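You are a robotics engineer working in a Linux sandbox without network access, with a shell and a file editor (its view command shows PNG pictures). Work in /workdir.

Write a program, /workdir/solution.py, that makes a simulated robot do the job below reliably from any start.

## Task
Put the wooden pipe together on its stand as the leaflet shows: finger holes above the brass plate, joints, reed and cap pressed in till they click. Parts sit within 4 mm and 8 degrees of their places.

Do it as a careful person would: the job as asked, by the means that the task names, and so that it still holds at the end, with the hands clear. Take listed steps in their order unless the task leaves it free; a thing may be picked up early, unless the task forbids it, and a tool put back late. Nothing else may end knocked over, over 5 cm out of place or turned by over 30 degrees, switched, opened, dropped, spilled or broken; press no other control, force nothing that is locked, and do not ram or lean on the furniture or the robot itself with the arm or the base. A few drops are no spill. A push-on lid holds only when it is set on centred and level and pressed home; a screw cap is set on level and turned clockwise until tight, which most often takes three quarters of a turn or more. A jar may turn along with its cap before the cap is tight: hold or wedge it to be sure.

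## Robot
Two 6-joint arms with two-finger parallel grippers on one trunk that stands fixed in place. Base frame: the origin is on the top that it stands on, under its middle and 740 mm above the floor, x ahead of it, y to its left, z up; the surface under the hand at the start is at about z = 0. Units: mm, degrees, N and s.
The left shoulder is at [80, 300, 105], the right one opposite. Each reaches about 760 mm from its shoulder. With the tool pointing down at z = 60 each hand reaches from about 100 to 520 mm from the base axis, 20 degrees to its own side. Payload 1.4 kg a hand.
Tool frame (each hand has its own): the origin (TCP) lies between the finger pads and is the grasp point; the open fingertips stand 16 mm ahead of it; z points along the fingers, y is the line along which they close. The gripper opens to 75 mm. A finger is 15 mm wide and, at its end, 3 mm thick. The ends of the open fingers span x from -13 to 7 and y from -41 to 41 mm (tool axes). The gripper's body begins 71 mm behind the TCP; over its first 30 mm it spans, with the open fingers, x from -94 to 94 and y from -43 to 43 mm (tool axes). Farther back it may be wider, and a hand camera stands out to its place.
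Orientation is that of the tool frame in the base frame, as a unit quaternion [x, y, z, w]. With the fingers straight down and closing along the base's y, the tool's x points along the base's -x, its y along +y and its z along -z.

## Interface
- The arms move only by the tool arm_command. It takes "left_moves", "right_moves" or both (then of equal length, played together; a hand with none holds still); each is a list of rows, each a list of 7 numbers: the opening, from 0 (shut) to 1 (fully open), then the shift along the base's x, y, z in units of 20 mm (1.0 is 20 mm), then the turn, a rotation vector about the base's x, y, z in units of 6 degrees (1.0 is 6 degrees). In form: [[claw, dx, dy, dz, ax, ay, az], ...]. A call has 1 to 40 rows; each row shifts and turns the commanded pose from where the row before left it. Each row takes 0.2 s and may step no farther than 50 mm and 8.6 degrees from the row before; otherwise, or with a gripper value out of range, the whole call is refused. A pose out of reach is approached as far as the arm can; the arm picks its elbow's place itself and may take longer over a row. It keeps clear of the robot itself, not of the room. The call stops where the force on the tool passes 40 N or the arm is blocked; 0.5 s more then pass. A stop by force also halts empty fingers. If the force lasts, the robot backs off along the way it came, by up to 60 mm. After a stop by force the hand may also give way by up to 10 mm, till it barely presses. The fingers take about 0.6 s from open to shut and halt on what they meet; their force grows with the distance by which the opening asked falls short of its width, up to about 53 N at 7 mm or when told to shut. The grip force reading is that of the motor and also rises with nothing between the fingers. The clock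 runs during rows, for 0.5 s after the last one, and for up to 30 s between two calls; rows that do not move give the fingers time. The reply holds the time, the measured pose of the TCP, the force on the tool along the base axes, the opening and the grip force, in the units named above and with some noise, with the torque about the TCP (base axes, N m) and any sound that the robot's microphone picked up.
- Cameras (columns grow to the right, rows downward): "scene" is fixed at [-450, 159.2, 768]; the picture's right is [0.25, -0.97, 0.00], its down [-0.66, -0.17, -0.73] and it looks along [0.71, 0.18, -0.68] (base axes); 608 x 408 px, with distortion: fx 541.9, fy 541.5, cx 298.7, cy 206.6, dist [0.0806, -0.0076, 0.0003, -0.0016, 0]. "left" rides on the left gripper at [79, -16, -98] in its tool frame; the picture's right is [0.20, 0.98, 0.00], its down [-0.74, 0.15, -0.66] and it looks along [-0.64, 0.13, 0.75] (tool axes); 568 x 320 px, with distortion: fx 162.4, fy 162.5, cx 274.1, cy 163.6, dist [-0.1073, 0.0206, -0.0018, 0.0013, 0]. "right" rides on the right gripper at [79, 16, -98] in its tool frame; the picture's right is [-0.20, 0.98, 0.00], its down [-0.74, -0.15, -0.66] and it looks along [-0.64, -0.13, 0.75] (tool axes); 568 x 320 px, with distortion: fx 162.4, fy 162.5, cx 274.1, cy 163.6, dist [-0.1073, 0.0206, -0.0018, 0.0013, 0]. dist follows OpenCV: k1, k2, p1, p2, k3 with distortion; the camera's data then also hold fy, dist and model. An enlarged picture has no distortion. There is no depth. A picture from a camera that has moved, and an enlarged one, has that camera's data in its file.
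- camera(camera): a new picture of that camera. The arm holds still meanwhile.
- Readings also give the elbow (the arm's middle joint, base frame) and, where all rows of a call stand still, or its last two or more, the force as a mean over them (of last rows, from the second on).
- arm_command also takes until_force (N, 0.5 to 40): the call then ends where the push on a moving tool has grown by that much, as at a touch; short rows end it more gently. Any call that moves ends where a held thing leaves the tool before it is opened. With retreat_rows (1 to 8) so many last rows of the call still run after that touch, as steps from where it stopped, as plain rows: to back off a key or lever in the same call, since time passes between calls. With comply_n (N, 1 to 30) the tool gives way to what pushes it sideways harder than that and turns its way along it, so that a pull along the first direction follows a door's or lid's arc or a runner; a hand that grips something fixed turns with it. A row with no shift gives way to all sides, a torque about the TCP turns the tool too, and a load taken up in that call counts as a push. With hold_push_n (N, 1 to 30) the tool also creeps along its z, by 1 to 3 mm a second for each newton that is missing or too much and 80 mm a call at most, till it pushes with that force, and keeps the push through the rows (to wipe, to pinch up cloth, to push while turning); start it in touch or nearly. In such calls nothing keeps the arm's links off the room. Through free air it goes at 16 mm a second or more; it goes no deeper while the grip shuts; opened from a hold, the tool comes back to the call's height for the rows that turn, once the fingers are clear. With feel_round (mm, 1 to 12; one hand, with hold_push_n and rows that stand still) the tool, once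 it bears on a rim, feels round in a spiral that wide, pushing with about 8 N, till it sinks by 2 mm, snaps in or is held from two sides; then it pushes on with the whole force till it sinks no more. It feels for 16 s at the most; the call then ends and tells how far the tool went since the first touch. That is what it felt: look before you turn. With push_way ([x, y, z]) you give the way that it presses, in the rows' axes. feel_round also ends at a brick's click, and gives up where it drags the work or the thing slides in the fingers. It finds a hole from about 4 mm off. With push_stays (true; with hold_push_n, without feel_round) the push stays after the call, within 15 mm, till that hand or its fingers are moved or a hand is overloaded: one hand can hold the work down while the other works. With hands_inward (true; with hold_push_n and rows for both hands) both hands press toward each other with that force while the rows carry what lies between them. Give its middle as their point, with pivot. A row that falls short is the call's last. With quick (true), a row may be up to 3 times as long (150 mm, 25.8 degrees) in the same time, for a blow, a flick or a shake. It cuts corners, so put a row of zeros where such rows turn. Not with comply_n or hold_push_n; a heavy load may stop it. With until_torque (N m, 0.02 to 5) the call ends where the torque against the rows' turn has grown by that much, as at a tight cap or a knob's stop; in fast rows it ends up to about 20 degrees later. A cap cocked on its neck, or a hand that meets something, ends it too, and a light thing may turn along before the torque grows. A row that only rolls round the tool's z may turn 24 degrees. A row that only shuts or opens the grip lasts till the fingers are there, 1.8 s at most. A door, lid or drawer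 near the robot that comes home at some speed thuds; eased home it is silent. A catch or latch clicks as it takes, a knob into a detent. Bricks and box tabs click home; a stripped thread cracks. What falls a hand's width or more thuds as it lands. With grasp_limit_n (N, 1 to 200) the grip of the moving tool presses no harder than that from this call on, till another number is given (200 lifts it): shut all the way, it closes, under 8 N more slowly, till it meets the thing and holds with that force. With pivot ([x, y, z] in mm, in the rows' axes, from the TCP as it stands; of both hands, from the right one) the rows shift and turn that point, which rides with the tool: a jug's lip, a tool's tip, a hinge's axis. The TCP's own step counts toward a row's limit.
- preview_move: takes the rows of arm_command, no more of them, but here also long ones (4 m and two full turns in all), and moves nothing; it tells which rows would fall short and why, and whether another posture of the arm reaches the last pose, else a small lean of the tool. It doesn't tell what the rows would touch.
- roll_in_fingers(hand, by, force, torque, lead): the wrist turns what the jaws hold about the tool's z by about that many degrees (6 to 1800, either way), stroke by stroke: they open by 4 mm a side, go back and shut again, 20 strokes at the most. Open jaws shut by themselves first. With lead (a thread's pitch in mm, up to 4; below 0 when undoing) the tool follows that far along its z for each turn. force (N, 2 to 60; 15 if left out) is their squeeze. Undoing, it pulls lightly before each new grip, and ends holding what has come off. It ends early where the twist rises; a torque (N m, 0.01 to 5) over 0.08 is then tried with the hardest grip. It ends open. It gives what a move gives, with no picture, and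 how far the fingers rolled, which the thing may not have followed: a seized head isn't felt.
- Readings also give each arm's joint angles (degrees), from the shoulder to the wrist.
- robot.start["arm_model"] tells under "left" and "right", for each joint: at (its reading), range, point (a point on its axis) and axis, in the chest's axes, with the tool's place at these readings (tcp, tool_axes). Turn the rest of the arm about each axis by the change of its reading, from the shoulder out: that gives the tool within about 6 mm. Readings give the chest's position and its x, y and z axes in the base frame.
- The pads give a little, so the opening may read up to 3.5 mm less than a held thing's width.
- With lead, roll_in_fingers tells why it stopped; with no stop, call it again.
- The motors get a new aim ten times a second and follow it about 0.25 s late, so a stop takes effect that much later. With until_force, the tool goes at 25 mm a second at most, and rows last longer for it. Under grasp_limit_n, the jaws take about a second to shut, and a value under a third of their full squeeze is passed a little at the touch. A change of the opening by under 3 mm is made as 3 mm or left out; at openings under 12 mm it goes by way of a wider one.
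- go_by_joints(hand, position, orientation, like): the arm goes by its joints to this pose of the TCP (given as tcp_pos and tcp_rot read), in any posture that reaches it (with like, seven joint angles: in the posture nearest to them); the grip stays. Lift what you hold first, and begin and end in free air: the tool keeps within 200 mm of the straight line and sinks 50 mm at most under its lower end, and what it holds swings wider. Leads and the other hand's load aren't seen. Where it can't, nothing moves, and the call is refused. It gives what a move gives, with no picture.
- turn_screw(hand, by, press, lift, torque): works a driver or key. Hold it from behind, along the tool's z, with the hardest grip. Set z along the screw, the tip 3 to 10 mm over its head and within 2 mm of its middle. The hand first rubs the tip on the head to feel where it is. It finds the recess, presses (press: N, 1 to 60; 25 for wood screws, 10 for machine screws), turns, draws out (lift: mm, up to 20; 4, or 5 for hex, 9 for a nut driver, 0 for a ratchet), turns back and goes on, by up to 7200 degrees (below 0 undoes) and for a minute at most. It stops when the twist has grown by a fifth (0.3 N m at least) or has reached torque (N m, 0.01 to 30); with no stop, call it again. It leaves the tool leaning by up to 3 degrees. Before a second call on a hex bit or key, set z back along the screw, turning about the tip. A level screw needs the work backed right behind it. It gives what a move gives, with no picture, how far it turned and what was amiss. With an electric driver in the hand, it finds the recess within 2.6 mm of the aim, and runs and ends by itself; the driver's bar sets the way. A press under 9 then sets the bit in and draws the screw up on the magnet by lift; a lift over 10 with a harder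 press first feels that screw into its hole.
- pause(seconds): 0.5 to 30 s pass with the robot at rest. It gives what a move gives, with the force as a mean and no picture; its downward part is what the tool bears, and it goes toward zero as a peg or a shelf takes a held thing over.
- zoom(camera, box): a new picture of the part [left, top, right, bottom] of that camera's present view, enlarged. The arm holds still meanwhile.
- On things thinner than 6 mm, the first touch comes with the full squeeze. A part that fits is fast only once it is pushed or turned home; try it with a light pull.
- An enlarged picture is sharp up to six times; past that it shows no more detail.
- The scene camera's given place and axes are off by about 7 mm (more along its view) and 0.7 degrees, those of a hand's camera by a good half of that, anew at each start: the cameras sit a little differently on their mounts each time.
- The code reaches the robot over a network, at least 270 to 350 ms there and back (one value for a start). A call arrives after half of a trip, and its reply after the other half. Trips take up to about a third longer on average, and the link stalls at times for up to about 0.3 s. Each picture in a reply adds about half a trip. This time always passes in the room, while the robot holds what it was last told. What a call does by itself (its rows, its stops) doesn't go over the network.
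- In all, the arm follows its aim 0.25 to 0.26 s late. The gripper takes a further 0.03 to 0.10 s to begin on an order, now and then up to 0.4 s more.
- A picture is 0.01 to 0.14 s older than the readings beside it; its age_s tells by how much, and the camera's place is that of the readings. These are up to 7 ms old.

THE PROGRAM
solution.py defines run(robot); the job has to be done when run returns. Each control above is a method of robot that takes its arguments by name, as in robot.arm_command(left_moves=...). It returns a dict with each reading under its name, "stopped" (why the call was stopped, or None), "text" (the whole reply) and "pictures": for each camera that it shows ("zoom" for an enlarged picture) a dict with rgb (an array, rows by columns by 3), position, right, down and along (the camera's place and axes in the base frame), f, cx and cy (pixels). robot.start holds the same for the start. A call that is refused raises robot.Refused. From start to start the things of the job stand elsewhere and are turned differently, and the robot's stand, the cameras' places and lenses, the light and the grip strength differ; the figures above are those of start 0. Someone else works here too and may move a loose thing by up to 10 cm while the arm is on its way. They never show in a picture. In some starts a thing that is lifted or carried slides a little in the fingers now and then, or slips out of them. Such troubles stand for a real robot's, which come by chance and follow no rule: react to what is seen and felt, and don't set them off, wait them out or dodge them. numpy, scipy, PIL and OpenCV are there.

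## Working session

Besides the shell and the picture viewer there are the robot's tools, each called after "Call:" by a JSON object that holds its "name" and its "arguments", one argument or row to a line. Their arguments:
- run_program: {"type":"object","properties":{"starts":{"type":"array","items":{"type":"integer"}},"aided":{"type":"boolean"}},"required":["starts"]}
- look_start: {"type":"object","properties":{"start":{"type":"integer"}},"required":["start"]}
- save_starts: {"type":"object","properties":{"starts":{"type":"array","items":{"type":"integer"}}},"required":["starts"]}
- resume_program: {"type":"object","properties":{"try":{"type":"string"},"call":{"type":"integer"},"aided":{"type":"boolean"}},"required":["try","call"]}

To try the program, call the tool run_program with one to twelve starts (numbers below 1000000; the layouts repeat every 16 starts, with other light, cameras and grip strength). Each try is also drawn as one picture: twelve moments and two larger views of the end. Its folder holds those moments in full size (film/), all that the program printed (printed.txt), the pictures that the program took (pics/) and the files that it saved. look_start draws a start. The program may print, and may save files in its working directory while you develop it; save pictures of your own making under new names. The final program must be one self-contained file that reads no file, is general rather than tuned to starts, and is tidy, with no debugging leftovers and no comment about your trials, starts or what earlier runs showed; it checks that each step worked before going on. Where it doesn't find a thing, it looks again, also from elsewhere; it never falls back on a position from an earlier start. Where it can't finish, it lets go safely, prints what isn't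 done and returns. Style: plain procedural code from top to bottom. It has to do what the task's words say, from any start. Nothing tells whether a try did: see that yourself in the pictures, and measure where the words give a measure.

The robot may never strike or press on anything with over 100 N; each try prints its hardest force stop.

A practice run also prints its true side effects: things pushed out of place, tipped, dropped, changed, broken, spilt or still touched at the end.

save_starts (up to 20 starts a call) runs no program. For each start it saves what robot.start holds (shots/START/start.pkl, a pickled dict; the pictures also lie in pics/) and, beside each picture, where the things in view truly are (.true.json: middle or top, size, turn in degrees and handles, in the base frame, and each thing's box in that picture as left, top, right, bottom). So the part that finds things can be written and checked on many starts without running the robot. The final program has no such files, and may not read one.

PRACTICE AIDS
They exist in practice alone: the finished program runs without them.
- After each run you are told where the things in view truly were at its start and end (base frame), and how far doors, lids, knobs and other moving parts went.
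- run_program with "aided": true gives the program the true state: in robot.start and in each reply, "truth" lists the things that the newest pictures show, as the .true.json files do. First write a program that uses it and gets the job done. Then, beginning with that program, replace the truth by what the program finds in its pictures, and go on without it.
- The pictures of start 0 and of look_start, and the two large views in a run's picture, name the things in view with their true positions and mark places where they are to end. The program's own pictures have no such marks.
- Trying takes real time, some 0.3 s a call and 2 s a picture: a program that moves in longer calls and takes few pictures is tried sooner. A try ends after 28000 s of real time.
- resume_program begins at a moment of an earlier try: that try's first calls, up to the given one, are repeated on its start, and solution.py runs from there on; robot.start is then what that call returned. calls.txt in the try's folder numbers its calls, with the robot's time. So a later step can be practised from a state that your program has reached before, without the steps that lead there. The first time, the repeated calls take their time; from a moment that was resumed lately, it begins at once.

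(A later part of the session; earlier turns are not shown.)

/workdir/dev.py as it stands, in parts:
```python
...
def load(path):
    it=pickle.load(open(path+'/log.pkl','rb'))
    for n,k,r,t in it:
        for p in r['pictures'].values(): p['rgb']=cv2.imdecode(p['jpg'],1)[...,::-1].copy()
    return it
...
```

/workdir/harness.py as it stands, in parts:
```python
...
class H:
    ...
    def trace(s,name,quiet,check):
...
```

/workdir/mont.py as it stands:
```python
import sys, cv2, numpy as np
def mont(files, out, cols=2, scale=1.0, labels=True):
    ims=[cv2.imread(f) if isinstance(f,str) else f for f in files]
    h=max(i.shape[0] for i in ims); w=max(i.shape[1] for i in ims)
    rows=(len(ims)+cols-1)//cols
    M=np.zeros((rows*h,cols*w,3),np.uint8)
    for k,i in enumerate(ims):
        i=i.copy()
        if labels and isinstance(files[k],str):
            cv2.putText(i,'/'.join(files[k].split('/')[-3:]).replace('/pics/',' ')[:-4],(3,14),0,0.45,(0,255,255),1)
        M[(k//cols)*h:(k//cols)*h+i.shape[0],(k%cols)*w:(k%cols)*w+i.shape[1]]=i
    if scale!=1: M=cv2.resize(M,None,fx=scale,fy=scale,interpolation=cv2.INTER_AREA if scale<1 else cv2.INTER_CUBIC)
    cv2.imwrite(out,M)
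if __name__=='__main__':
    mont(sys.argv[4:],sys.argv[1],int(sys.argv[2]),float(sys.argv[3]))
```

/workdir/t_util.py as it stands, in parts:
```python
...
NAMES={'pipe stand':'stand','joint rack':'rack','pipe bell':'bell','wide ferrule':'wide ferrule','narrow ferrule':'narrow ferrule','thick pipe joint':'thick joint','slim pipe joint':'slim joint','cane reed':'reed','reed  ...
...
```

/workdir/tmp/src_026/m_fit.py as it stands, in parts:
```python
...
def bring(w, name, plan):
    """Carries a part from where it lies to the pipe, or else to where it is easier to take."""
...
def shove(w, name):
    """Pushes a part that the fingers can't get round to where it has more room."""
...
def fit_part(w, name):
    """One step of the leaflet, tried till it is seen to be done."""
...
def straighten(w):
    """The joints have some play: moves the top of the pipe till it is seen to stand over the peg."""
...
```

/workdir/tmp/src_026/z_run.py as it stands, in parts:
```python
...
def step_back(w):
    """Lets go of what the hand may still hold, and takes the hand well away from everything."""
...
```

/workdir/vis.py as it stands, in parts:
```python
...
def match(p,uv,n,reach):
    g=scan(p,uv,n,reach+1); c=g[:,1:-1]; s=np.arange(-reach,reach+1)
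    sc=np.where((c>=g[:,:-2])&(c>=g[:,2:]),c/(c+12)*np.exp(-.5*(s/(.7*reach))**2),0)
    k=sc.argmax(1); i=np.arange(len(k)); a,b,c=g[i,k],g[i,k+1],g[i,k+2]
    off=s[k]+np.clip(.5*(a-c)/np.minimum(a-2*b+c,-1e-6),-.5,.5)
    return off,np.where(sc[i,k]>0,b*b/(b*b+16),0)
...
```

Call:
{"name": "run_program", "arguments": {
  "starts": [48,49,50,51,52,53,54,55,56,57,58,59],
  "aided": true
}}

```text
start 48: the program ran to its end; ended at 589 s after 283 calls; force stops 0; side effects: none; picture: runs/026_start48/film.png
truly, at the start (base frame, mm): pipe stand middle [430.0, 289.0, 34.0], turned 40.0 degrees; pipe bell middle [302.0, 468.0, 32.0], turned -152.0 degrees; wide ferrule middle [255.0, 394.0, 6.0], turned -4.0 degrees; narrow ferrule middle [210.0, 272.0, 6.0], turned 60.0 degrees; thick pipe joint middle [327.0, 345.0, 15.0], turned -47.0 degrees; slim pipe joint middle [88.0, 158.0, 61.0], turned 173.0 degrees; cane reed middle [37.0, 131.0, 33.0], turned -152.0 degrees; reed cap middle [310.0, 110.0, 12.0], turned -37.0 degrees; leaflet middle [549.0, 69.0, 133.0], turned -137.0 degrees; joint rack middle [88.0, 158.0, 12.0], turned -152.0 degrees
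truly, at the end (base frame, mm): pipe stand middle [430.0, 289.0, 34.0], turned 40.0 degrees; pipe bell middle [442.0, 401.0, 43.0], turned -158.0 degrees; wide ferrule middle [255.0, 394.0, 6.0], turned -4.0 degrees; narrow ferrule middle [210.0, 272.0, 6.0], turned 60.0 degrees; thick pipe joint middle [327.0, 345.0, 15.0], turned -47.0 degrees; slim pipe joint middle [88.0, 158.0, 61.0], turned 173.0 degrees; cane reed middle [37.0, 131.0, 33.0], turned -152.0 degrees; reed cap middle [310.0, 110.0, 12.0], turned -37.0 degrees; leaflet middle [549.0, 69.0, 133.0], turned -137.0 degrees
The bell slipped out of the fingers.
Not done: bell, wide ferrule, thick joint, narrow ferrule, slim joint, reed, cap.

start 49: the program ran to its end; ended at 1653 s after 1117 calls; force stops 0; side effects: none; picture: runs/026_start49/film.png
truly, at the start (base frame, mm): pipe stand middle [402.0, 575.0, 34.0], turned 90.0 degrees; pipe bell middle [368.0, 230.0, 32.0], turned -168.0 degrees; wide ferrule middle [572.0, 417.0, 6.0], turned 179.0 degrees; narrow ferrule middle [145.0, 347.0, 6.0], turned -37.0 degrees; thick pipe joint middle [236.0, 436.0, 15.0], turned 35.0 degrees; slim pipe joint middle [138.0, 113.0, 61.0], turned -147.0 degrees; reed cap middle [237.0, 293.0, 12.0], turned -134.0 degrees; leaflet middle [524.0, 63.0, 133.0], turned -138.0 degrees; joint rack middle [138.0, 113.0, 12.0], turned -112.0 degrees
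truly, at the end (base frame, mm): pipe stand middle [387.0, 477.0, 34.0], turned 88.0 degrees; pipe bell middle [388.0, 477.0, 56.0], turned -125.0 degrees; wide ferrule middle [388.0, 476.0, 82.0], turned -170.0 degrees; narrow ferrule middle [388.0, 477.0, 172.0], turned 52.0 degrees; thick pipe joint middle [388.0, 477.0, 125.0], turned 87.0 degrees; slim pipe joint middle [388.0, 477.0, 215.0], turned 87.0 degrees; reed cap middle [388.0, 476.0, 283.0], turned -111.0 degrees; leaflet middle [524.0, 63.0, 133.0], turned -138.0 degrees; joint rack middle [138.0, 113.0, 12.0], turned -112.0 degrees
The bell slipped out of the fingers.
The thick joint slipped out of the fingers.
The thick joint slipped out of the fingers.
The reed slipped out of the fingers.
The cap slipped out of the fingers.
The pipe is together.

start 50: the program ran to its end; ended at 1127 s after 711 calls; force stops 0; side effects: none; picture: runs/026_start50/film.png
truly, at the start (base frame, mm): pipe stand middle [388.0, 554.0, 34.0], turned 116.0 degrees; pipe bell middle [550.0, 459.0, 32.0], turned -20.0 degrees; wide ferrule middle [571.0, 596.0, 6.0], turned -138.0 degrees; narrow ferrule middle [312.0, 202.0, 6.0], turned -99.0 degrees; thick pipe joint middle [290.0, 420.0, 15.0], turned -110.0 degrees; slim pipe joint middle [135.0, 110.0, 61.0], turned -179.0 degrees; reed cap middle [223.0, 392.0, 12.0], turned -126.0 degrees; leaflet middle [453.0, 61.0, 133.0], turned -124.0 degrees; joint rack middle [135.0, 110.0, 12.0], turned -144.0 degrees
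truly, at the end (base frame, mm): pipe stand middle [388.0, 554.0, 34.0], turned 116.0 degrees; pipe bell middle [387.0, 554.0, 56.0], turned -37.0 degrees; wide ferrule middle [387.0, 554.0, 82.0], turned 173.0 degrees; narrow ferrule middle [386.0, 553.0, 172.0], turned -91.0 degrees; thick pipe joint middle [387.0, 553.0, 125.0], turned 68.0 degrees; slim pipe joint middle [345.0, 216.0, 54.0], turned 26.0 degrees; cane reed middle [88.0, 76.0, 33.0], turned -144.0 degrees; reed cap middle [223.0, 392.0, 12.0], turned -126.0 degrees; joint rack middle [135.0, 110.0, 12.0], turned -144.0 degrees; leaflet middle [453.0, 61.0, 133.0], turned -124.0 degrees
The thick joint slipped out of the fingers.
The slim joint slipped out of the fingers.
Not done: slim joint, reed, cap.

start 51: the program ran to its end; ended at 1749 s after 1115 calls; force stops 0; side effects: none; picture: runs/026_start51/film.png
truly, at the start (base frame, mm): pipe stand middle [228.0, -342.0, 34.0], turned 116.0 degrees; pipe bell middle [317.0, -223.0, 32.0], turned 18.0 degrees; wide ferrule middle [65.0, -137.0, 6.0], turned -154.0 degrees; narrow ferrule middle [71.0, 48.0, 6.0], turned -19.0 degrees; thick pipe joint middle [372.0, -577.0, 15.0], turned -137.0 degrees; slim pipe joint middle [448.0, -406.0, 61.0], turned -43.0 degrees; cane reed middle [506.0, -414.0, 33.0], turned -8.0 degrees; reed cap middle [204.0, -181.0, 12.0], turned 30.0 degrees; leaflet middle [415.0, -14.0, 133.0], turned -34.0 degrees; joint rack middle [448.0, -406.0, 12.0], turned -8.0 degrees
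truly, at the end (base frame, mm): pipe stand middle [269.0, -361.0, 34.0], turned 116.0 degrees; pipe bell middle [269.0, -361.0, 56.0], turned -141.0 degrees; slim pipe joint middle [269.0, -361.0, 215.0], turned 115.0 degrees; reed cap middle [269.0, -361.0, 283.0], turned 147.0 degrees; leaflet middle [415.0, -14.0, 133.0], turned -34.0 degrees; joint rack middle [448.0, -407.0, 12.0], turned -8.0 degrees
The bell slipped out of the fingers.
The wide ferrule slipped out of the fingers.
The thick joint slipped out of the fingers.
The narrow ferrule slipped out of the fingers.
The pipe is together.

start 52: the program ran to its end; ended at 1463 s after 977 calls; force stops 0; side effects: none; picture: runs/026_start52/film.png
truly, at the start (base frame, mm): pipe stand middle [260.0, 452.0, 34.0], turned -48.0 degrees; pipe bell middle [394.0, 618.0, 32.0], turned -116.0 degrees; wide ferrule middle [495.0, 403.0, 6.0], turned 13.0 degrees; narrow ferrule middle [391.0, 466.0, 6.0], turned 112.0 degrees; thick pipe joint middle [302.0, 248.0, 15.0], turned 131.0 degrees; slim pipe joint middle [156.0, 201.0, 61.0], turned -134.0 degrees; cane reed middle [147.0, 144.0, 33.0], turned -99.0 degrees; reed cap middle [423.0, 351.0, 12.0], turned 85.0 degrees; joint rack middle [156.0, 201.0, 12.0], turned -99.0 degrees; leaflet middle [540.0, 73.0, 133.0], turned -125.0 degrees
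truly, at the end (base frame, mm): pipe stand middle [260.0, 452.0, 34.0], turned -48.0 degrees; pipe bell middle [261.0, 453.0, 56.0], turned -121.0 degrees; wide ferrule middle [261.0, 454.0, 82.0], turned 26.0 degrees; narrow ferrule middle [261.0, 453.0, 172.0], turned 116.0 degrees; thick pipe joint middle [261.0, 453.0, 125.0], turned -48.0 degrees; slim pipe joint middle [261.0, 453.0, 215.0], turned -47.0 degrees; cane reed middle [261.0, 453.0, 277.0], turned 81.0 degrees; reed cap middle [261.0, 453.0, 283.0], turned 46.0 degrees; leaflet middle [540.0, 73.0, 133.0], turned -125.0 degrees
The wide ferrule slipped out of the fingers.
The thick joint slipped out of the fingers.
The reed slipped out of the fingers.
The cap slipped out of the fingers.
The pipe is together.

start 53: the program ran to its end; ended at 1149 s after 644 calls; force stops 0; side effects: none; picture: runs/026_start53/film.png
truly, at the start (base frame, mm): pipe stand middle [222.0, -395.0, 34.0], turned 1.0 degrees; pipe bell middle [367.0, -245.0, 32.0], turned -37.0 degrees; narrow ferrule middle [260.0, -251.0, 6.0], turned 77.0 degrees; thick pipe joint middle [463.0, -549.0, 15.0], turned 77.0 degrees; slim pipe joint middle [526.0, -494.0, 61.0], turned -77.0 degrees; cane reed middle [569.0, -533.0, 33.0], turned -42.0 degrees; reed cap middle [415.0, -319.0, 12.0], turned 160.0 degrees; joint rack middle [526.0, -494.0, 12.0], turned -42.0 degrees; leaflet middle [499.0, -82.0, 133.0], turned -61.0 degrees
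truly, at the end (base frame, mm): pipe stand middle [258.0, -416.0, 34.0], turned 1.0 degrees; pipe bell middle [259.0, -415.0, 56.0], turned 65.0 degrees; wide ferrule middle [259.0, -416.0, 82.0], turned 96.0 degrees; narrow ferrule middle [259.0, -415.0, 172.0], turned -29.0 degrees; thick pipe joint middle [259.0, -415.0, 125.0], turned 1.0 degrees; slim pipe joint middle [297.0, -444.0, 78.0], turned 1.0 degrees; cane reed middle [570.0, -533.0, 33.0], turned -42.0 degrees; reed cap middle [415.0, -319.0, 12.0], turned 160.0 degrees; leaflet middle [499.0, -82.0, 133.0], turned -61.0 degrees
The bell slipped out of the fingers.
The wide ferrule slipped out of the fingers.
The slim joint slipped out of the fingers.
Not done: slim joint, reed, cap.

start 54: the program ran to its end; ended at 1104 s after 668 calls; force stops 0; side effects: none; picture: runs/026_start54/film.png
truly, at the start (base frame, mm): pipe stand middle [494.0, -307.0, 34.0], turned 127.0 degrees; pipe bell middle [354.0, -213.0, 32.0], turned 79.0 degrees; wide ferrule middle [138.0, -196.0, 6.0], turned -155.0 degrees; narrow ferrule middle [140.0, -397.0, 6.0], turned -71.0 degrees; thick pipe joint middle [290.0, -64.0, 15.0], turned 61.0 degrees; slim pipe joint middle [375.0, -498.0, 61.0], turned -73.0 degrees; cane reed middle [420.0, -534.0, 33.0], turned -38.0 degrees; reed cap middle [254.0, -294.0, 12.0], turned 126.0 degrees; joint rack middle [375.0, -498.0, 12.0], turned -38.0 degrees; leaflet middle [542.0, -70.0, 133.0], turned -47.0 degrees
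truly, at the end (base frame, mm): pipe stand middle [494.0, -307.0, 34.0], turned 127.0 degrees; pipe bell middle [493.0, -306.0, 56.0], turned 102.0 degrees; wide ferrule middle [493.0, -306.0, 82.0], turned -150.0 degrees; narrow ferrule middle [493.0, -307.0, 172.0], turned 144.0 degrees; thick pipe joint middle [492.0, -306.0, 125.0], turned 148.0 degrees; slim pipe joint middle [100.0, 192.0, 12.0], turned 137.0 degrees; cane reed middle [420.0, -534.0, 33.0], turned -38.0 degrees; reed cap middle [232.0, -343.0, 12.0], turned -33.0 degrees; leaflet middle [542.0, -70.0, 133.0], turned -47.0 degrees; joint rack middle [374.0, -498.0, 12.0], turned -38.0 degrees
The bell slipped out of the fingers.
The narrow ferrule slipped out of the fingers.
The slim joint slipped out of the fingers.
Not done: slim joint, reed, cap.

start 55: the program ran to its end; ended at 946 s after 583 calls; force stops 0; side effects: none; picture: runs/026_start55/film.png
truly, at the start (base frame, mm): pipe stand middle [344.0, -194.0, 34.0], turned 119.0 degrees; pipe bell middle [287.0, -377.0, 32.0], turned -31.0 degrees; wide ferrule middle [134.0, -80.0, 6.0], turned -75.0 degrees; narrow ferrule middle [341.0, -525.0, 6.0], turned -126.0 degrees; thick pipe joint middle [189.0, -473.0, 15.0], turned 93.0 degrees; slim pipe joint middle [490.0, -494.0, 61.0], turned -93.0 degrees; cane reed middle [521.0, -543.0, 33.0], turned -58.0 degrees; reed cap middle [218.0, -261.0, 12.0], turned -92.0 degrees; joint rack middle [490.0, -494.0, 12.0], turned -58.0 degrees; leaflet middle [515.0, -68.0, 133.0], turned -46.0 degrees
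truly, at the end (base frame, mm): pipe stand middle [344.0, -194.0, 34.0], turned 119.0 degrees; pipe bell middle [344.0, -193.0, 56.0], turned 31.0 degrees; wide ferrule middle [343.0, -193.0, 82.0], turned -77.0 degrees; narrow ferrule middle [341.0, -195.0, 172.0], turned -13.0 degrees; thick pipe joint middle [343.0, -194.0, 125.0], turned 169.0 degrees; slim pipe joint middle [451.0, -281.0, 54.0], turned 152.0 degrees; cane reed middle [525.0, -530.0, 33.0], turned -61.0 degrees; reed cap middle [218.0, -261.0, 12.0], turned -92.0 degrees; joint rack middle [496.0, -480.0, 12.0], turned -60.0 degrees; leaflet middle [515.0, -68.0, 133.0], turned -46.0 degrees
The bell slipped out of the fingers.
The narrow ferrule slipped out of the fingers.
The slim joint slipped out of the fingers.
Not done: slim joint, reed, cap.

start 56: the program ran to its end; ended at 1213 s after 830 calls; force stops 0; side effects: none; picture: runs/026_start56/film.png
truly, at the start (base frame, mm): pipe stand middle [299.0, -243.0, 34.0], turned 28.0 degrees; pipe bell middle [201.0, -113.0, 32.0], turned -172.0 degrees; wide ferrule middle [148.0, -184.0, 6.0], turned 116.0 degrees; narrow ferrule middle [355.0, -99.0, 6.0], turned -47.0 degrees; thick pipe joint middle [197.0, -354.0, 15.0], turned 101.0 degrees; slim pipe joint middle [379.0, -453.0, 61.0], turned -78.0 degrees; cane reed middle [422.0, -493.0, 33.0], turned -43.0 degrees; reed cap middle [313.0, -575.0, 12.0], turned 156.0 degrees; joint rack middle [379.0, -453.0, 12.0], turned -43.0 degrees; leaflet middle [560.0, -63.0, 133.0], turned -44.0 degrees
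truly, at the end (base frame, mm): pipe stand middle [300.0, -243.0, 34.0], turned 28.0 degrees; pipe bell middle [299.0, -243.0, 56.0], turned 104.0 degrees; wide ferrule middle [299.0, -242.0, 82.0], turned 66.0 degrees; narrow ferrule middle [299.0, -244.0, 172.0], turned -71.0 degrees; thick pipe joint middle [299.0, -243.0, 125.0], turned 27.0 degrees; slim pipe joint middle [299.0, -243.0, 215.0], turned 28.0 degrees; reed cap middle [298.0, -244.0, 283.0], turned 32.0 degrees; joint rack middle [380.0, -453.0, 12.0], turned -42.0 degrees; leaflet middle [560.0, -63.0, 133.0], turned -44.0 degrees
The thick joint slipped out of the fingers.
The slim joint slipped out of the fingers.
The reed slipped out of the fingers.
The cap slipped out of the fingers.
The pipe is together.

start 57: the program ran to its end; ended at 1796 s after 1148 calls; force stops 0; side effects: none; picture: runs/026_start57/film.png
truly, at the start (base frame, mm): pipe stand middle [277.0, -254.0, 34.0], turned 155.0 degrees; pipe bell middle [202.0, -112.0, 32.0], turned -83.0 degrees; wide ferrule middle [137.0, -226.0, 6.0], turned 33.0 degrees; narrow ferrule middle [76.0, -82.0, 6.0], turned -136.0 degrees; thick pipe joint middle [336.0, -591.0, 15.0], turned -140.0 degrees; slim pipe joint middle [496.0, -382.0, 61.0], turned -110.0 degrees; cane reed middle [511.0, -438.0, 33.0], turned -75.0 degrees; reed cap middle [19.0, -128.0, 12.0], turned -39.0 degrees; joint rack middle [496.0, -382.0, 12.0], turned -75.0 degrees; leaflet middle [500.0, -123.0, 133.0], turned -47.0 degrees
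truly, at the end (base frame, mm): pipe stand middle [317.0, -246.0, 34.0], turned 155.0 degrees; pipe bell middle [317.0, -245.0, 56.0], turned -150.0 degrees; wide ferrule middle [317.0, -246.0, 82.0], turned 155.0 degrees; narrow ferrule middle [317.0, -245.0, 172.0], turned 90.0 degrees; thick pipe joint middle [317.0, -245.0, 125.0], turned 154.0 degrees; slim pipe joint middle [316.0, -244.0, 215.0], turned 157.0 degrees; cane reed middle [316.0, -243.0, 277.0], turned 154.0 degrees; reed cap middle [626.0, -345.0, 12.0], turned -119.0 degrees; leaflet middle [500.0, -123.0, 133.0], turned -47.0 degrees; joint rack middle [496.0, -382.0, 12.0], turned -75.0 degrees
The narrow ferrule slipped out of the fingers.
The slim joint slipped out of the fingers.
The reed slipped out of the fingers.
The cap slipped out of the fingers.
Not done: cap.

start 58: the program ran to its end; ended at 1436 s after 917 calls; force stops 0; side effects: bb rack tipped; picture: runs/026_start58/film.png
truly, at the start (base frame, mm): pipe stand middle [416.0, -286.0, 34.0], turned 42.0 degrees; pipe bell middle [217.0, -183.0, 32.0], turned -12.0 degrees; wide ferrule middle [86.0, -117.0, 6.0], turned 56.0 degrees; narrow ferrule middle [208.0, -341.0, 6.0], turned -37.0 degrees; thick pipe joint middle [465.0, -659.0, 15.0], turned -20.0 degrees; slim pipe joint middle [497.0, -456.0, 61.0], turned -72.0 degrees; cane reed middle [543.0, -491.0, 33.0], turned -37.0 degrees; reed cap middle [362.0, -466.0, 12.0], turned -137.0 degrees; joint rack middle [497.0, -456.0, 12.0], turned -37.0 degrees; leaflet middle [534.0, -92.0, 133.0], turned -47.0 degrees
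truly, at the end (base frame, mm): pipe stand middle [417.0, -286.0, 34.0], turned 42.0 degrees; pipe bell middle [416.0, -286.0, 56.0], turned -158.0 degrees; wide ferrule middle [416.0, -285.0, 82.0], turned -93.0 degrees; narrow ferrule middle [415.0, -285.0, 172.0], turned 17.0 degrees; thick pipe joint middle [416.0, -286.0, 125.0], turned 17.0 degrees; slim pipe joint middle [415.0, -286.0, 215.0], turned -28.0 degrees; cane reed middle [561.0, -449.0, 5.0], turned 141.0 degrees; reed cap middle [362.0, -466.0, 12.0], turned -137.0 degrees; joint rack middle [482.0, -438.0, 12.0], turned -50.0 degrees; leaflet middle [534.0, -92.0, 133.0], turned -47.0 degrees
The bell slipped out of the fingers.
The thick joint slipped out of the fingers.
The slim joint slipped out of the fingers.
Not done: reed, cap.

start 59: the program ran to its end; ended at 663 s after 387 calls; force stops 0; side effects: none; picture: runs/026_start59/film.png
truly, at the start (base frame, mm): pipe stand middle [312.0, -284.0, 34.0], turned -49.0 degrees; pipe bell middle [260.0, -458.0, 32.0], turned -112.0 degrees; wide ferrule middle [155.0, -102.0, 6.0], turned -134.0 degrees; narrow ferrule middle [188.0, -312.0, 6.0], turned 113.0 degrees; thick pipe joint middle [606.0, -427.0, 15.0], turned 114.0 degrees; slim pipe joint middle [448.0, -529.0, 61.0], turned -87.0 degrees; reed cap middle [349.0, -546.0, 12.0], turned 132.0 degrees; joint rack middle [448.0, -529.0, 12.0], turned -52.0 degrees; leaflet middle [449.0, -70.0, 133.0], turned -60.0 degrees
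truly, at the end (base frame, mm): pipe stand middle [312.0, -284.0, 34.0], turned -49.0 degrees; pipe bell middle [312.0, -283.0, 56.0], turned -59.0 degrees; wide ferrule middle [311.0, -283.0, 82.0], turned 167.0 degrees; narrow ferrule middle [188.0, -312.0, 6.0], turned 113.0 degrees; thick pipe joint middle [415.0, -263.0, 44.0], turned 125.0 degrees; slim pipe joint middle [448.0, -529.0, 61.0], turned -87.0 degrees; reed cap middle [349.0, -546.0, 12.0], turned 132.0 degrees; leaflet middle [450.0, -69.0, 133.0], turned -59.0 degrees
The bell slipped out of the fingers.
The thick joint slipped out of the fingers.
Not done: thick joint, narrow ferrule, slim joint, reed, cap.
```

```bash
cd /workdir && cat > t_drop.py <<'E'
from t_util import *
import glob,re
for run in sorted([r for a in sys.argv[1:] for r in glob.glob('runs/%s_*'%a)],key=lambda r:int(r.split('start')[1])):
    it=pickle.load(open(run+'/log.pkl','rb')); L=open(run+'/trace.txt').read().split('\n'); print(run[5:],len(it))
    for j,l in enumerate(L):
        m=re.match(r'\s*(\d+)\s+\S+\s+DROPPED (.*?) (\d+) (\d+) T\[(.*)\]',l)
        if not m: continue
        c,n=int(m.group(1)),m.group(2); end=next((k for k in range(j,len(L)) if 'fit_part(' in L[k] or 'step_back(' in L[k] or 'straighten(' in L[k]),len(L)-2); seg=L[j:end]
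        first=next((int(x.split()[0]) for x in seg if 'bring(' in x or 'shove(' in x),int(L[end].split()[0]))
        tr=[x for i in range(c,first+1) for x in it[i][2].get('truth') or [] if NAMES[x['name']]==n]; x=tr[-1] if tr else None; p=np.array(m.group(5).split(),float)
        print('   %4d %-14s from %s ->'%(c,n,p.round().astype(int)),x and '%s tilt %s d %.0f'%(np.array(x['centre'],int),x['tilt'],np.hypot(*(x['centre']-p)[:2])),'found +%d'%(first-c),'done +%d'%(int(L[end].split()[0])-c),'bring %d shove %d/%d'%(sum('bring(' in x for x in seg),sum('shoved' in x for x in seg),sum('shove(' in x for x in seg)))
E
OMP_NUM_THREADS=1 python3 t_drop.py 026
```

```text
026_start48 284
    103 bell           from [ 424  321  142] -> [ 442  401   43] tilt 22 d 82 found +178 done +178 bring 0 shove 0/0
026_start49 1118
     99 bell           from [ 419  380  111] -> [ 377  294   32] tilt 0 d 95 found +31 done +82 bring 1 shove 0/0
    253 thick joint    from [ 312  485  120] -> [ 305  467   15] tilt 91 d 19 found +10 done +160 bring 2 shove 1/1
    716 reed           from [ 367  397  355] -> [ 293  291    5] tilt 90 d 129 found +22 done +218 bring 1 shove 0/0
    955 cap            from [ 378  470  350] -> [ 433  197   12] tilt 90 d 279 found +41 done +148 bring 2 shove 0/0
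026_start50 712
    234 thick joint    from [ 386  451   77] -> [ 326  435   15] tilt 91 d 62 found +10 done +141 bring 1 shove 0/0
    566 slim joint     from [ 384  285  240] -> [ 345  216   54] tilt 0 d 79 found +143 done +143 bring 0 shove 0/0
026_start51 1116
    121 bell           from [ 263 -358  137] -> [ 313 -359   56] tilt 0 d 50 found +128 done +200 bring 1 shove 1/1
    343 wide ferrule   from [ 131 -150   86] -> [  79 -141    6] tilt 0 d 52 found +10 done +44 bring 1 shove 0/0
    409 thick joint    from [ 373 -451  101] -> [ 387 -456   15] tilt 91 d 15 found +10 done +146 bring 2 shove 0/0
    580 narrow ferrule from [ 126   10  103] -> [ 95  41   6] tilt 0 d 44 found +10 done +81 bring 2 shove 0/0
026_start52 978
    135 wide ferrule   from [ 346  452  117] -> [ 513  468    6] tilt 0 d 168 found +22 done +59 bring 1 shove 0/0
    217 thick joint    from [ 291  277   74] -> [ 288  260   15] tilt 91 d 17 found +13 done +116 bring 1 shove 0/0
    582 reed           from [ 273  394  309] -> [ 329  337    5] tilt 90 d 80 found +16 done +246 bring 1 shove 0/0
    849 cap            from [ 421  381  150] -> [ 462  464   12] tilt 90 d 92 found +10 done +114 bring 2 shove 0/0
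026_start53 645
    137 bell           from [ 292 -355  140] -> [ 341 -324   32] tilt 0 d 59 found +19 done +65 bring 1 shove 0/0
    223 wide ferrule   from [ 262 -293  134] -> [ 222 -202    6] tilt 0 d 99 found +13 done +47 bring 1 shove 0/0
    473 slim joint     from [ 246 -409  272] -> [ 297 -444   78] tilt 0 d 62 found +169 done +169 bring 0 shove 0/0
026_start54 669
     89 bell           from [ 498 -308  136] -> [ 493 -307   56] tilt 0 d 5 found +19 done +19 bring 0 shove 0/0
    328 narrow ferrule from [ 479 -305  235] -> None found +22 done +63 bring 1 shove 0/0
    478 slim joint     from [ 469 -405  262] -> [ 100  192   12] tilt 91 d 702 found +188 done +188 bring 0 shove 0/0
026_start55 584
     95 bell           from [ 328 -316  122] -> [ 314 -390   32] tilt 0 d 75 found +19 done +65 bring 1 shove 0/0
    344 narrow ferrule from [ 359 -297  200] -> [ 375 -365    6] tilt 0 d 70 found +10 done +42 bring 1 shove 0/0
    469 slim joint     from [ 402 -236  284] -> [ 451 -281   54] tilt 0 d 66 found +112 done +112 bring 0 shove 0/0
026_start56 831
    181 thick joint    from [ 231 -122   73] -> [ 208 -140   15] tilt 91 d 29 found +13 done +163 bring 1 shove 1/1
    424 slim joint     from [ 353 -377  204] -> [ 372 -460   36] tilt 91 d 86 found +25 done +130 bring 1 shove 0/0
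    577 reed           from [ 441 -425  171] -> [ 435 -476   46] tilt 0 d 51 found +16 done +80 bring 1 shove 0/0
    693 cap            from [ 355 -318  363] -> [ 475 -536   12] tilt 90 d 249 found +13 done +97 bring 1 shove 0/2
026_start57 1149
    352 narrow ferrule from [ 264 -217  228] -> [ 243 -197    6] tilt 180 d 29 found +10 done +68 bring 1 shove 1/1
    478 slim joint     from [ 404 -287  274] -> [ 414 -387   12] tilt 91 d 100 found +16 done +345 bring 1 shove 0/0
    867 reed           from [ 463 -410  232] -> [ 456 -458    5] tilt 90 d 49 found +16 done +147 bring 1 shove 0/0
   1036 cap            from [ 460 -361  239] -> [ 626 -345   12] tilt 90 d 167 found +50 done +110 bring 0 shove 0/11
026_start58 918
     95 bell           from [ 382 -253  134] -> [ 314 -228   32] tilt 0 d 72 found +19 done +69 bring 1 shove 0/0
    230 thick joint    from [ 302 -491  118] -> [ 310 -537   15] tilt 91 d 47 found +10 done +142 bring 1 shove 0/0
    450 slim joint     from [ 476 -453  235] -> [ 450 -629   12] tilt 91 d 178 found +28 done +262 bring 1 shove 0/0
026_start59 388
     75 bell           from [ 300 -321  136] -> [ 280 -395   32] tilt 0 d 76 found +16 done +68 bring 1 shove 0/0
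    218 thick joint    from [ 332 -288  187] -> [ 415 -263   44] tilt 82 d 87 found +167 done +167 bring 0 shove 0/0
```

```bash
cd /workdir && python3 - <<'E'
import cv2,glob
from mont import mont
ims=[]
for s in (48,59,58,57,51,55):
    f=sorted(glob.glob('runs/026_start%d/film/*'%s)); 
    if s==48: print([x.split('/')[-1] for x in f])
    im=cv2.imread(f[-1]); im=cv2.resize(im,(640,480)); cv2.putText(im,str(s),(5,25),0,.9,(0,0,255),2); ims.append(im)
mont(ims,'tmp/m.png',3,1)
E
grep -v "travel(\|go_look(\|recheck\|^ *[0-9]* *[0-9.]* *-> True\|observe(" runs/026_start58/trace.txt | awk '$1>=700' | cut -c1-170 | head -70
```

```text
['00_0s.png', '01_30s.png', '02_58s.png', '03_85s.png', '04_112s.png', '05_149s.png', '06_200s.png', '07_248s.png', '08_311s.png', '09_389s.png', '10_493s.png', '11_589s.png']
 700 1047.3         gripped 26.80 [ 0.1 -0.1  1.0 -0.1 -0.2  0.0]
 702 1050.5       turned [-0.3 -0.3  0.3 -0.4 -0.0 -0.1] F [-1.4 -1.8 -0.4]
 704 1054.4     measure_facing([thick joint])
 707 1059.1       holes thick joint 358 1.29 0.74 3
 707 1059.1       holes at -0.75 yaw 41.04 stand 41.86
 711 1062.3       holes thick joint 0 1.40 0.66 3
 711 1062.3       holes at -0.16 yaw 40.87 stand 41.86
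 712 1062.3       holes thick joint 245 0.02 0.21 2
 712 1062.3       yaws [41.0 40.9] stand 41.86
 712 1062.3     facing error 0.90
 712 1062.3 CHECKPOINT 712 fit_part
 712 1062.3 fit_part(reed)
 712 1062.3   turn_aside([-105  -75   75  105])
 712 1062.3     stroke(thick joint,-22.92)
 712 1062.3       stroke -22.92 1.16 az 345 tilt 75.00
 712 1062.3       take(thick joint,T[-5.2  1.4 69.4])
 721 1076.9         gripped 27.00 [ 0.2 -0.9  0.1 -0.1  0.0 -0.3]
 723 1079.9       turned [-0.3  0.7 -0.0 -0.5 -0.3 -0.2] F [ 1.9 -0.8 -0.2]
 725 1084.0     measure_facing([thick joint])
 728 1088.4       holes thick joint 1 1.24 0.83 3
 728 1088.4       holes at 0.63 yaw 18.51 stand 41.86
 729 1088.4       holes thick joint 358 0.94 0.70 3
 729 1088.4       holes at -1.66 yaw 16.86 stand 41.86
 729 1088.4       yaws [18.5 16.9] stand 41.86
 729 1088.4   fetch(reed)
 729 1088.4     locate(reed)
 729 1088.4       inspect(reed)
 738 1107.1        -> False
 738 1107.1       forget(reed)
 738 1107.1       locate(rack)
 738 1107.1         inspect(rack)
 744 1114.8       search({..},[ 546.6 -486.7   11.0],240,14)
 747 1120.4         seek reed 1.05 0.51 0.42 0.16 1.00 T[ 535.5 -445.0   11.0]
 750 1123.8         seek reed 1.01 0.53 0.27 0.29 1.00 T[ 550.7 -440.1   11.0]
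 753 1129.0         seek reed 0.78 0.51 0.21 0.08 0.76 T[ 521.2 -436.4   11.0]
 756 1134.0         seek reed 0.95 0.61 0.29 0.07 1.00 T[ 549.5 -443.8   11.0]
 759 1137.5         seek reed 1.05 0.60 0.38 0.09 1.00 T[ 533.7 -443.5   11.0]
 762 1140.5         seek reed 0.74 0.54 0.15 0.07 1.00 T[ 545.3 -426.6   11.0]
 765 1144.1         seek reed 0.75 0.62 0.10 0.05 1.00 T[ 537.9 -430.7   11.0]
 768 1147.9         seek reed 0.80 0.48 0.15 0.25 1.00 T[ 549.1 -433.1   11.0]
 771 1156.3         seek reed 1.13 0.66 0.33 0.20 1.00 T[ 544.2 -447.1   11.0]
 774 1166.3         seek reed 0.89 0.58 0.24 0.10 1.00 T[ 548.2 -442.6   11.0]
 777 1169.2         seek reed 0.74 0.46 0.27 0.02 1.00 T[ 554.3 -446.0   11.0]
 780 1172.4         seek reed 0.83 0.41 0.15 0.39 1.00 T[ 549.6 -437.8   11.0]
 783 1179.8         seek reed 0.97 0.51 0.27 0.27 0.80 T[ 540.2 -451.2   11.0]
 786 1183.2         seek reed 1.09 0.47 0.23 0.56 1.00 T[ 549.2 -450.1   11.0]
 786 1183.2        -> False
 786 1183.2       locate(rack)
 786 1183.2         inspect(rack)
 792 1195.3       search({..},[ 546.6 -486.7   11.0],360,14)
 795 1203.2         seek reed 1.63 0.79 0.50 0.49 1.00 T[ 576.1 -429.8    4.8]
 795 1203.2         seek reed 1.01 0.51 0.23 0.38 1.00 T[ 556.8 -445.0   11.0]
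 795 1203.2       inspect(reed)
 801 1214.5         twins reed 3.11 3.32 2.89 2.49 2.61 2.74
 801 1214.5     plan reed -inf pick -inf put -inf spin -127.28 az 5 tilt 0.00 roll 0 h [21.0  1.0 12.5 16.5] feasible 2 162
 801 1214.5     relay -19.36 T[ 269.7 -200.0    4.4]
 801 1214.5     bring(reed,<ns>)
 801 1214.5       take(reed,T[ 7.3  9.6 23.2])
 805 1223.4        -> False
 805 1223.4     locate(reed)
 805 1223.4       inspect(reed)
 811 1235.3         twins reed 3.35 2.95 2.58 2.70 2.85 3.15
 811 1235.3     plan reed -inf pick -inf put -inf spin -126.89 az 5 tilt 0.00 roll 0 h [21.0  1.0 12.5 16.5] feasible 1 162
 811 1235.3     relay -19.92 T[ 298.9 -325.8    4.4]
 811 1235.3     bring(reed,<ns>)
 811 1235.3       take(reed,T[ 7.2  9.6 23.2])
 815 1242.5        -> False
 815 1242.5     locate(reed)
 815 1242.5       inspect(reed)
 821 1252.4         twins reed 3.54 3.14 2.60 2.85 2.87 3.29
```

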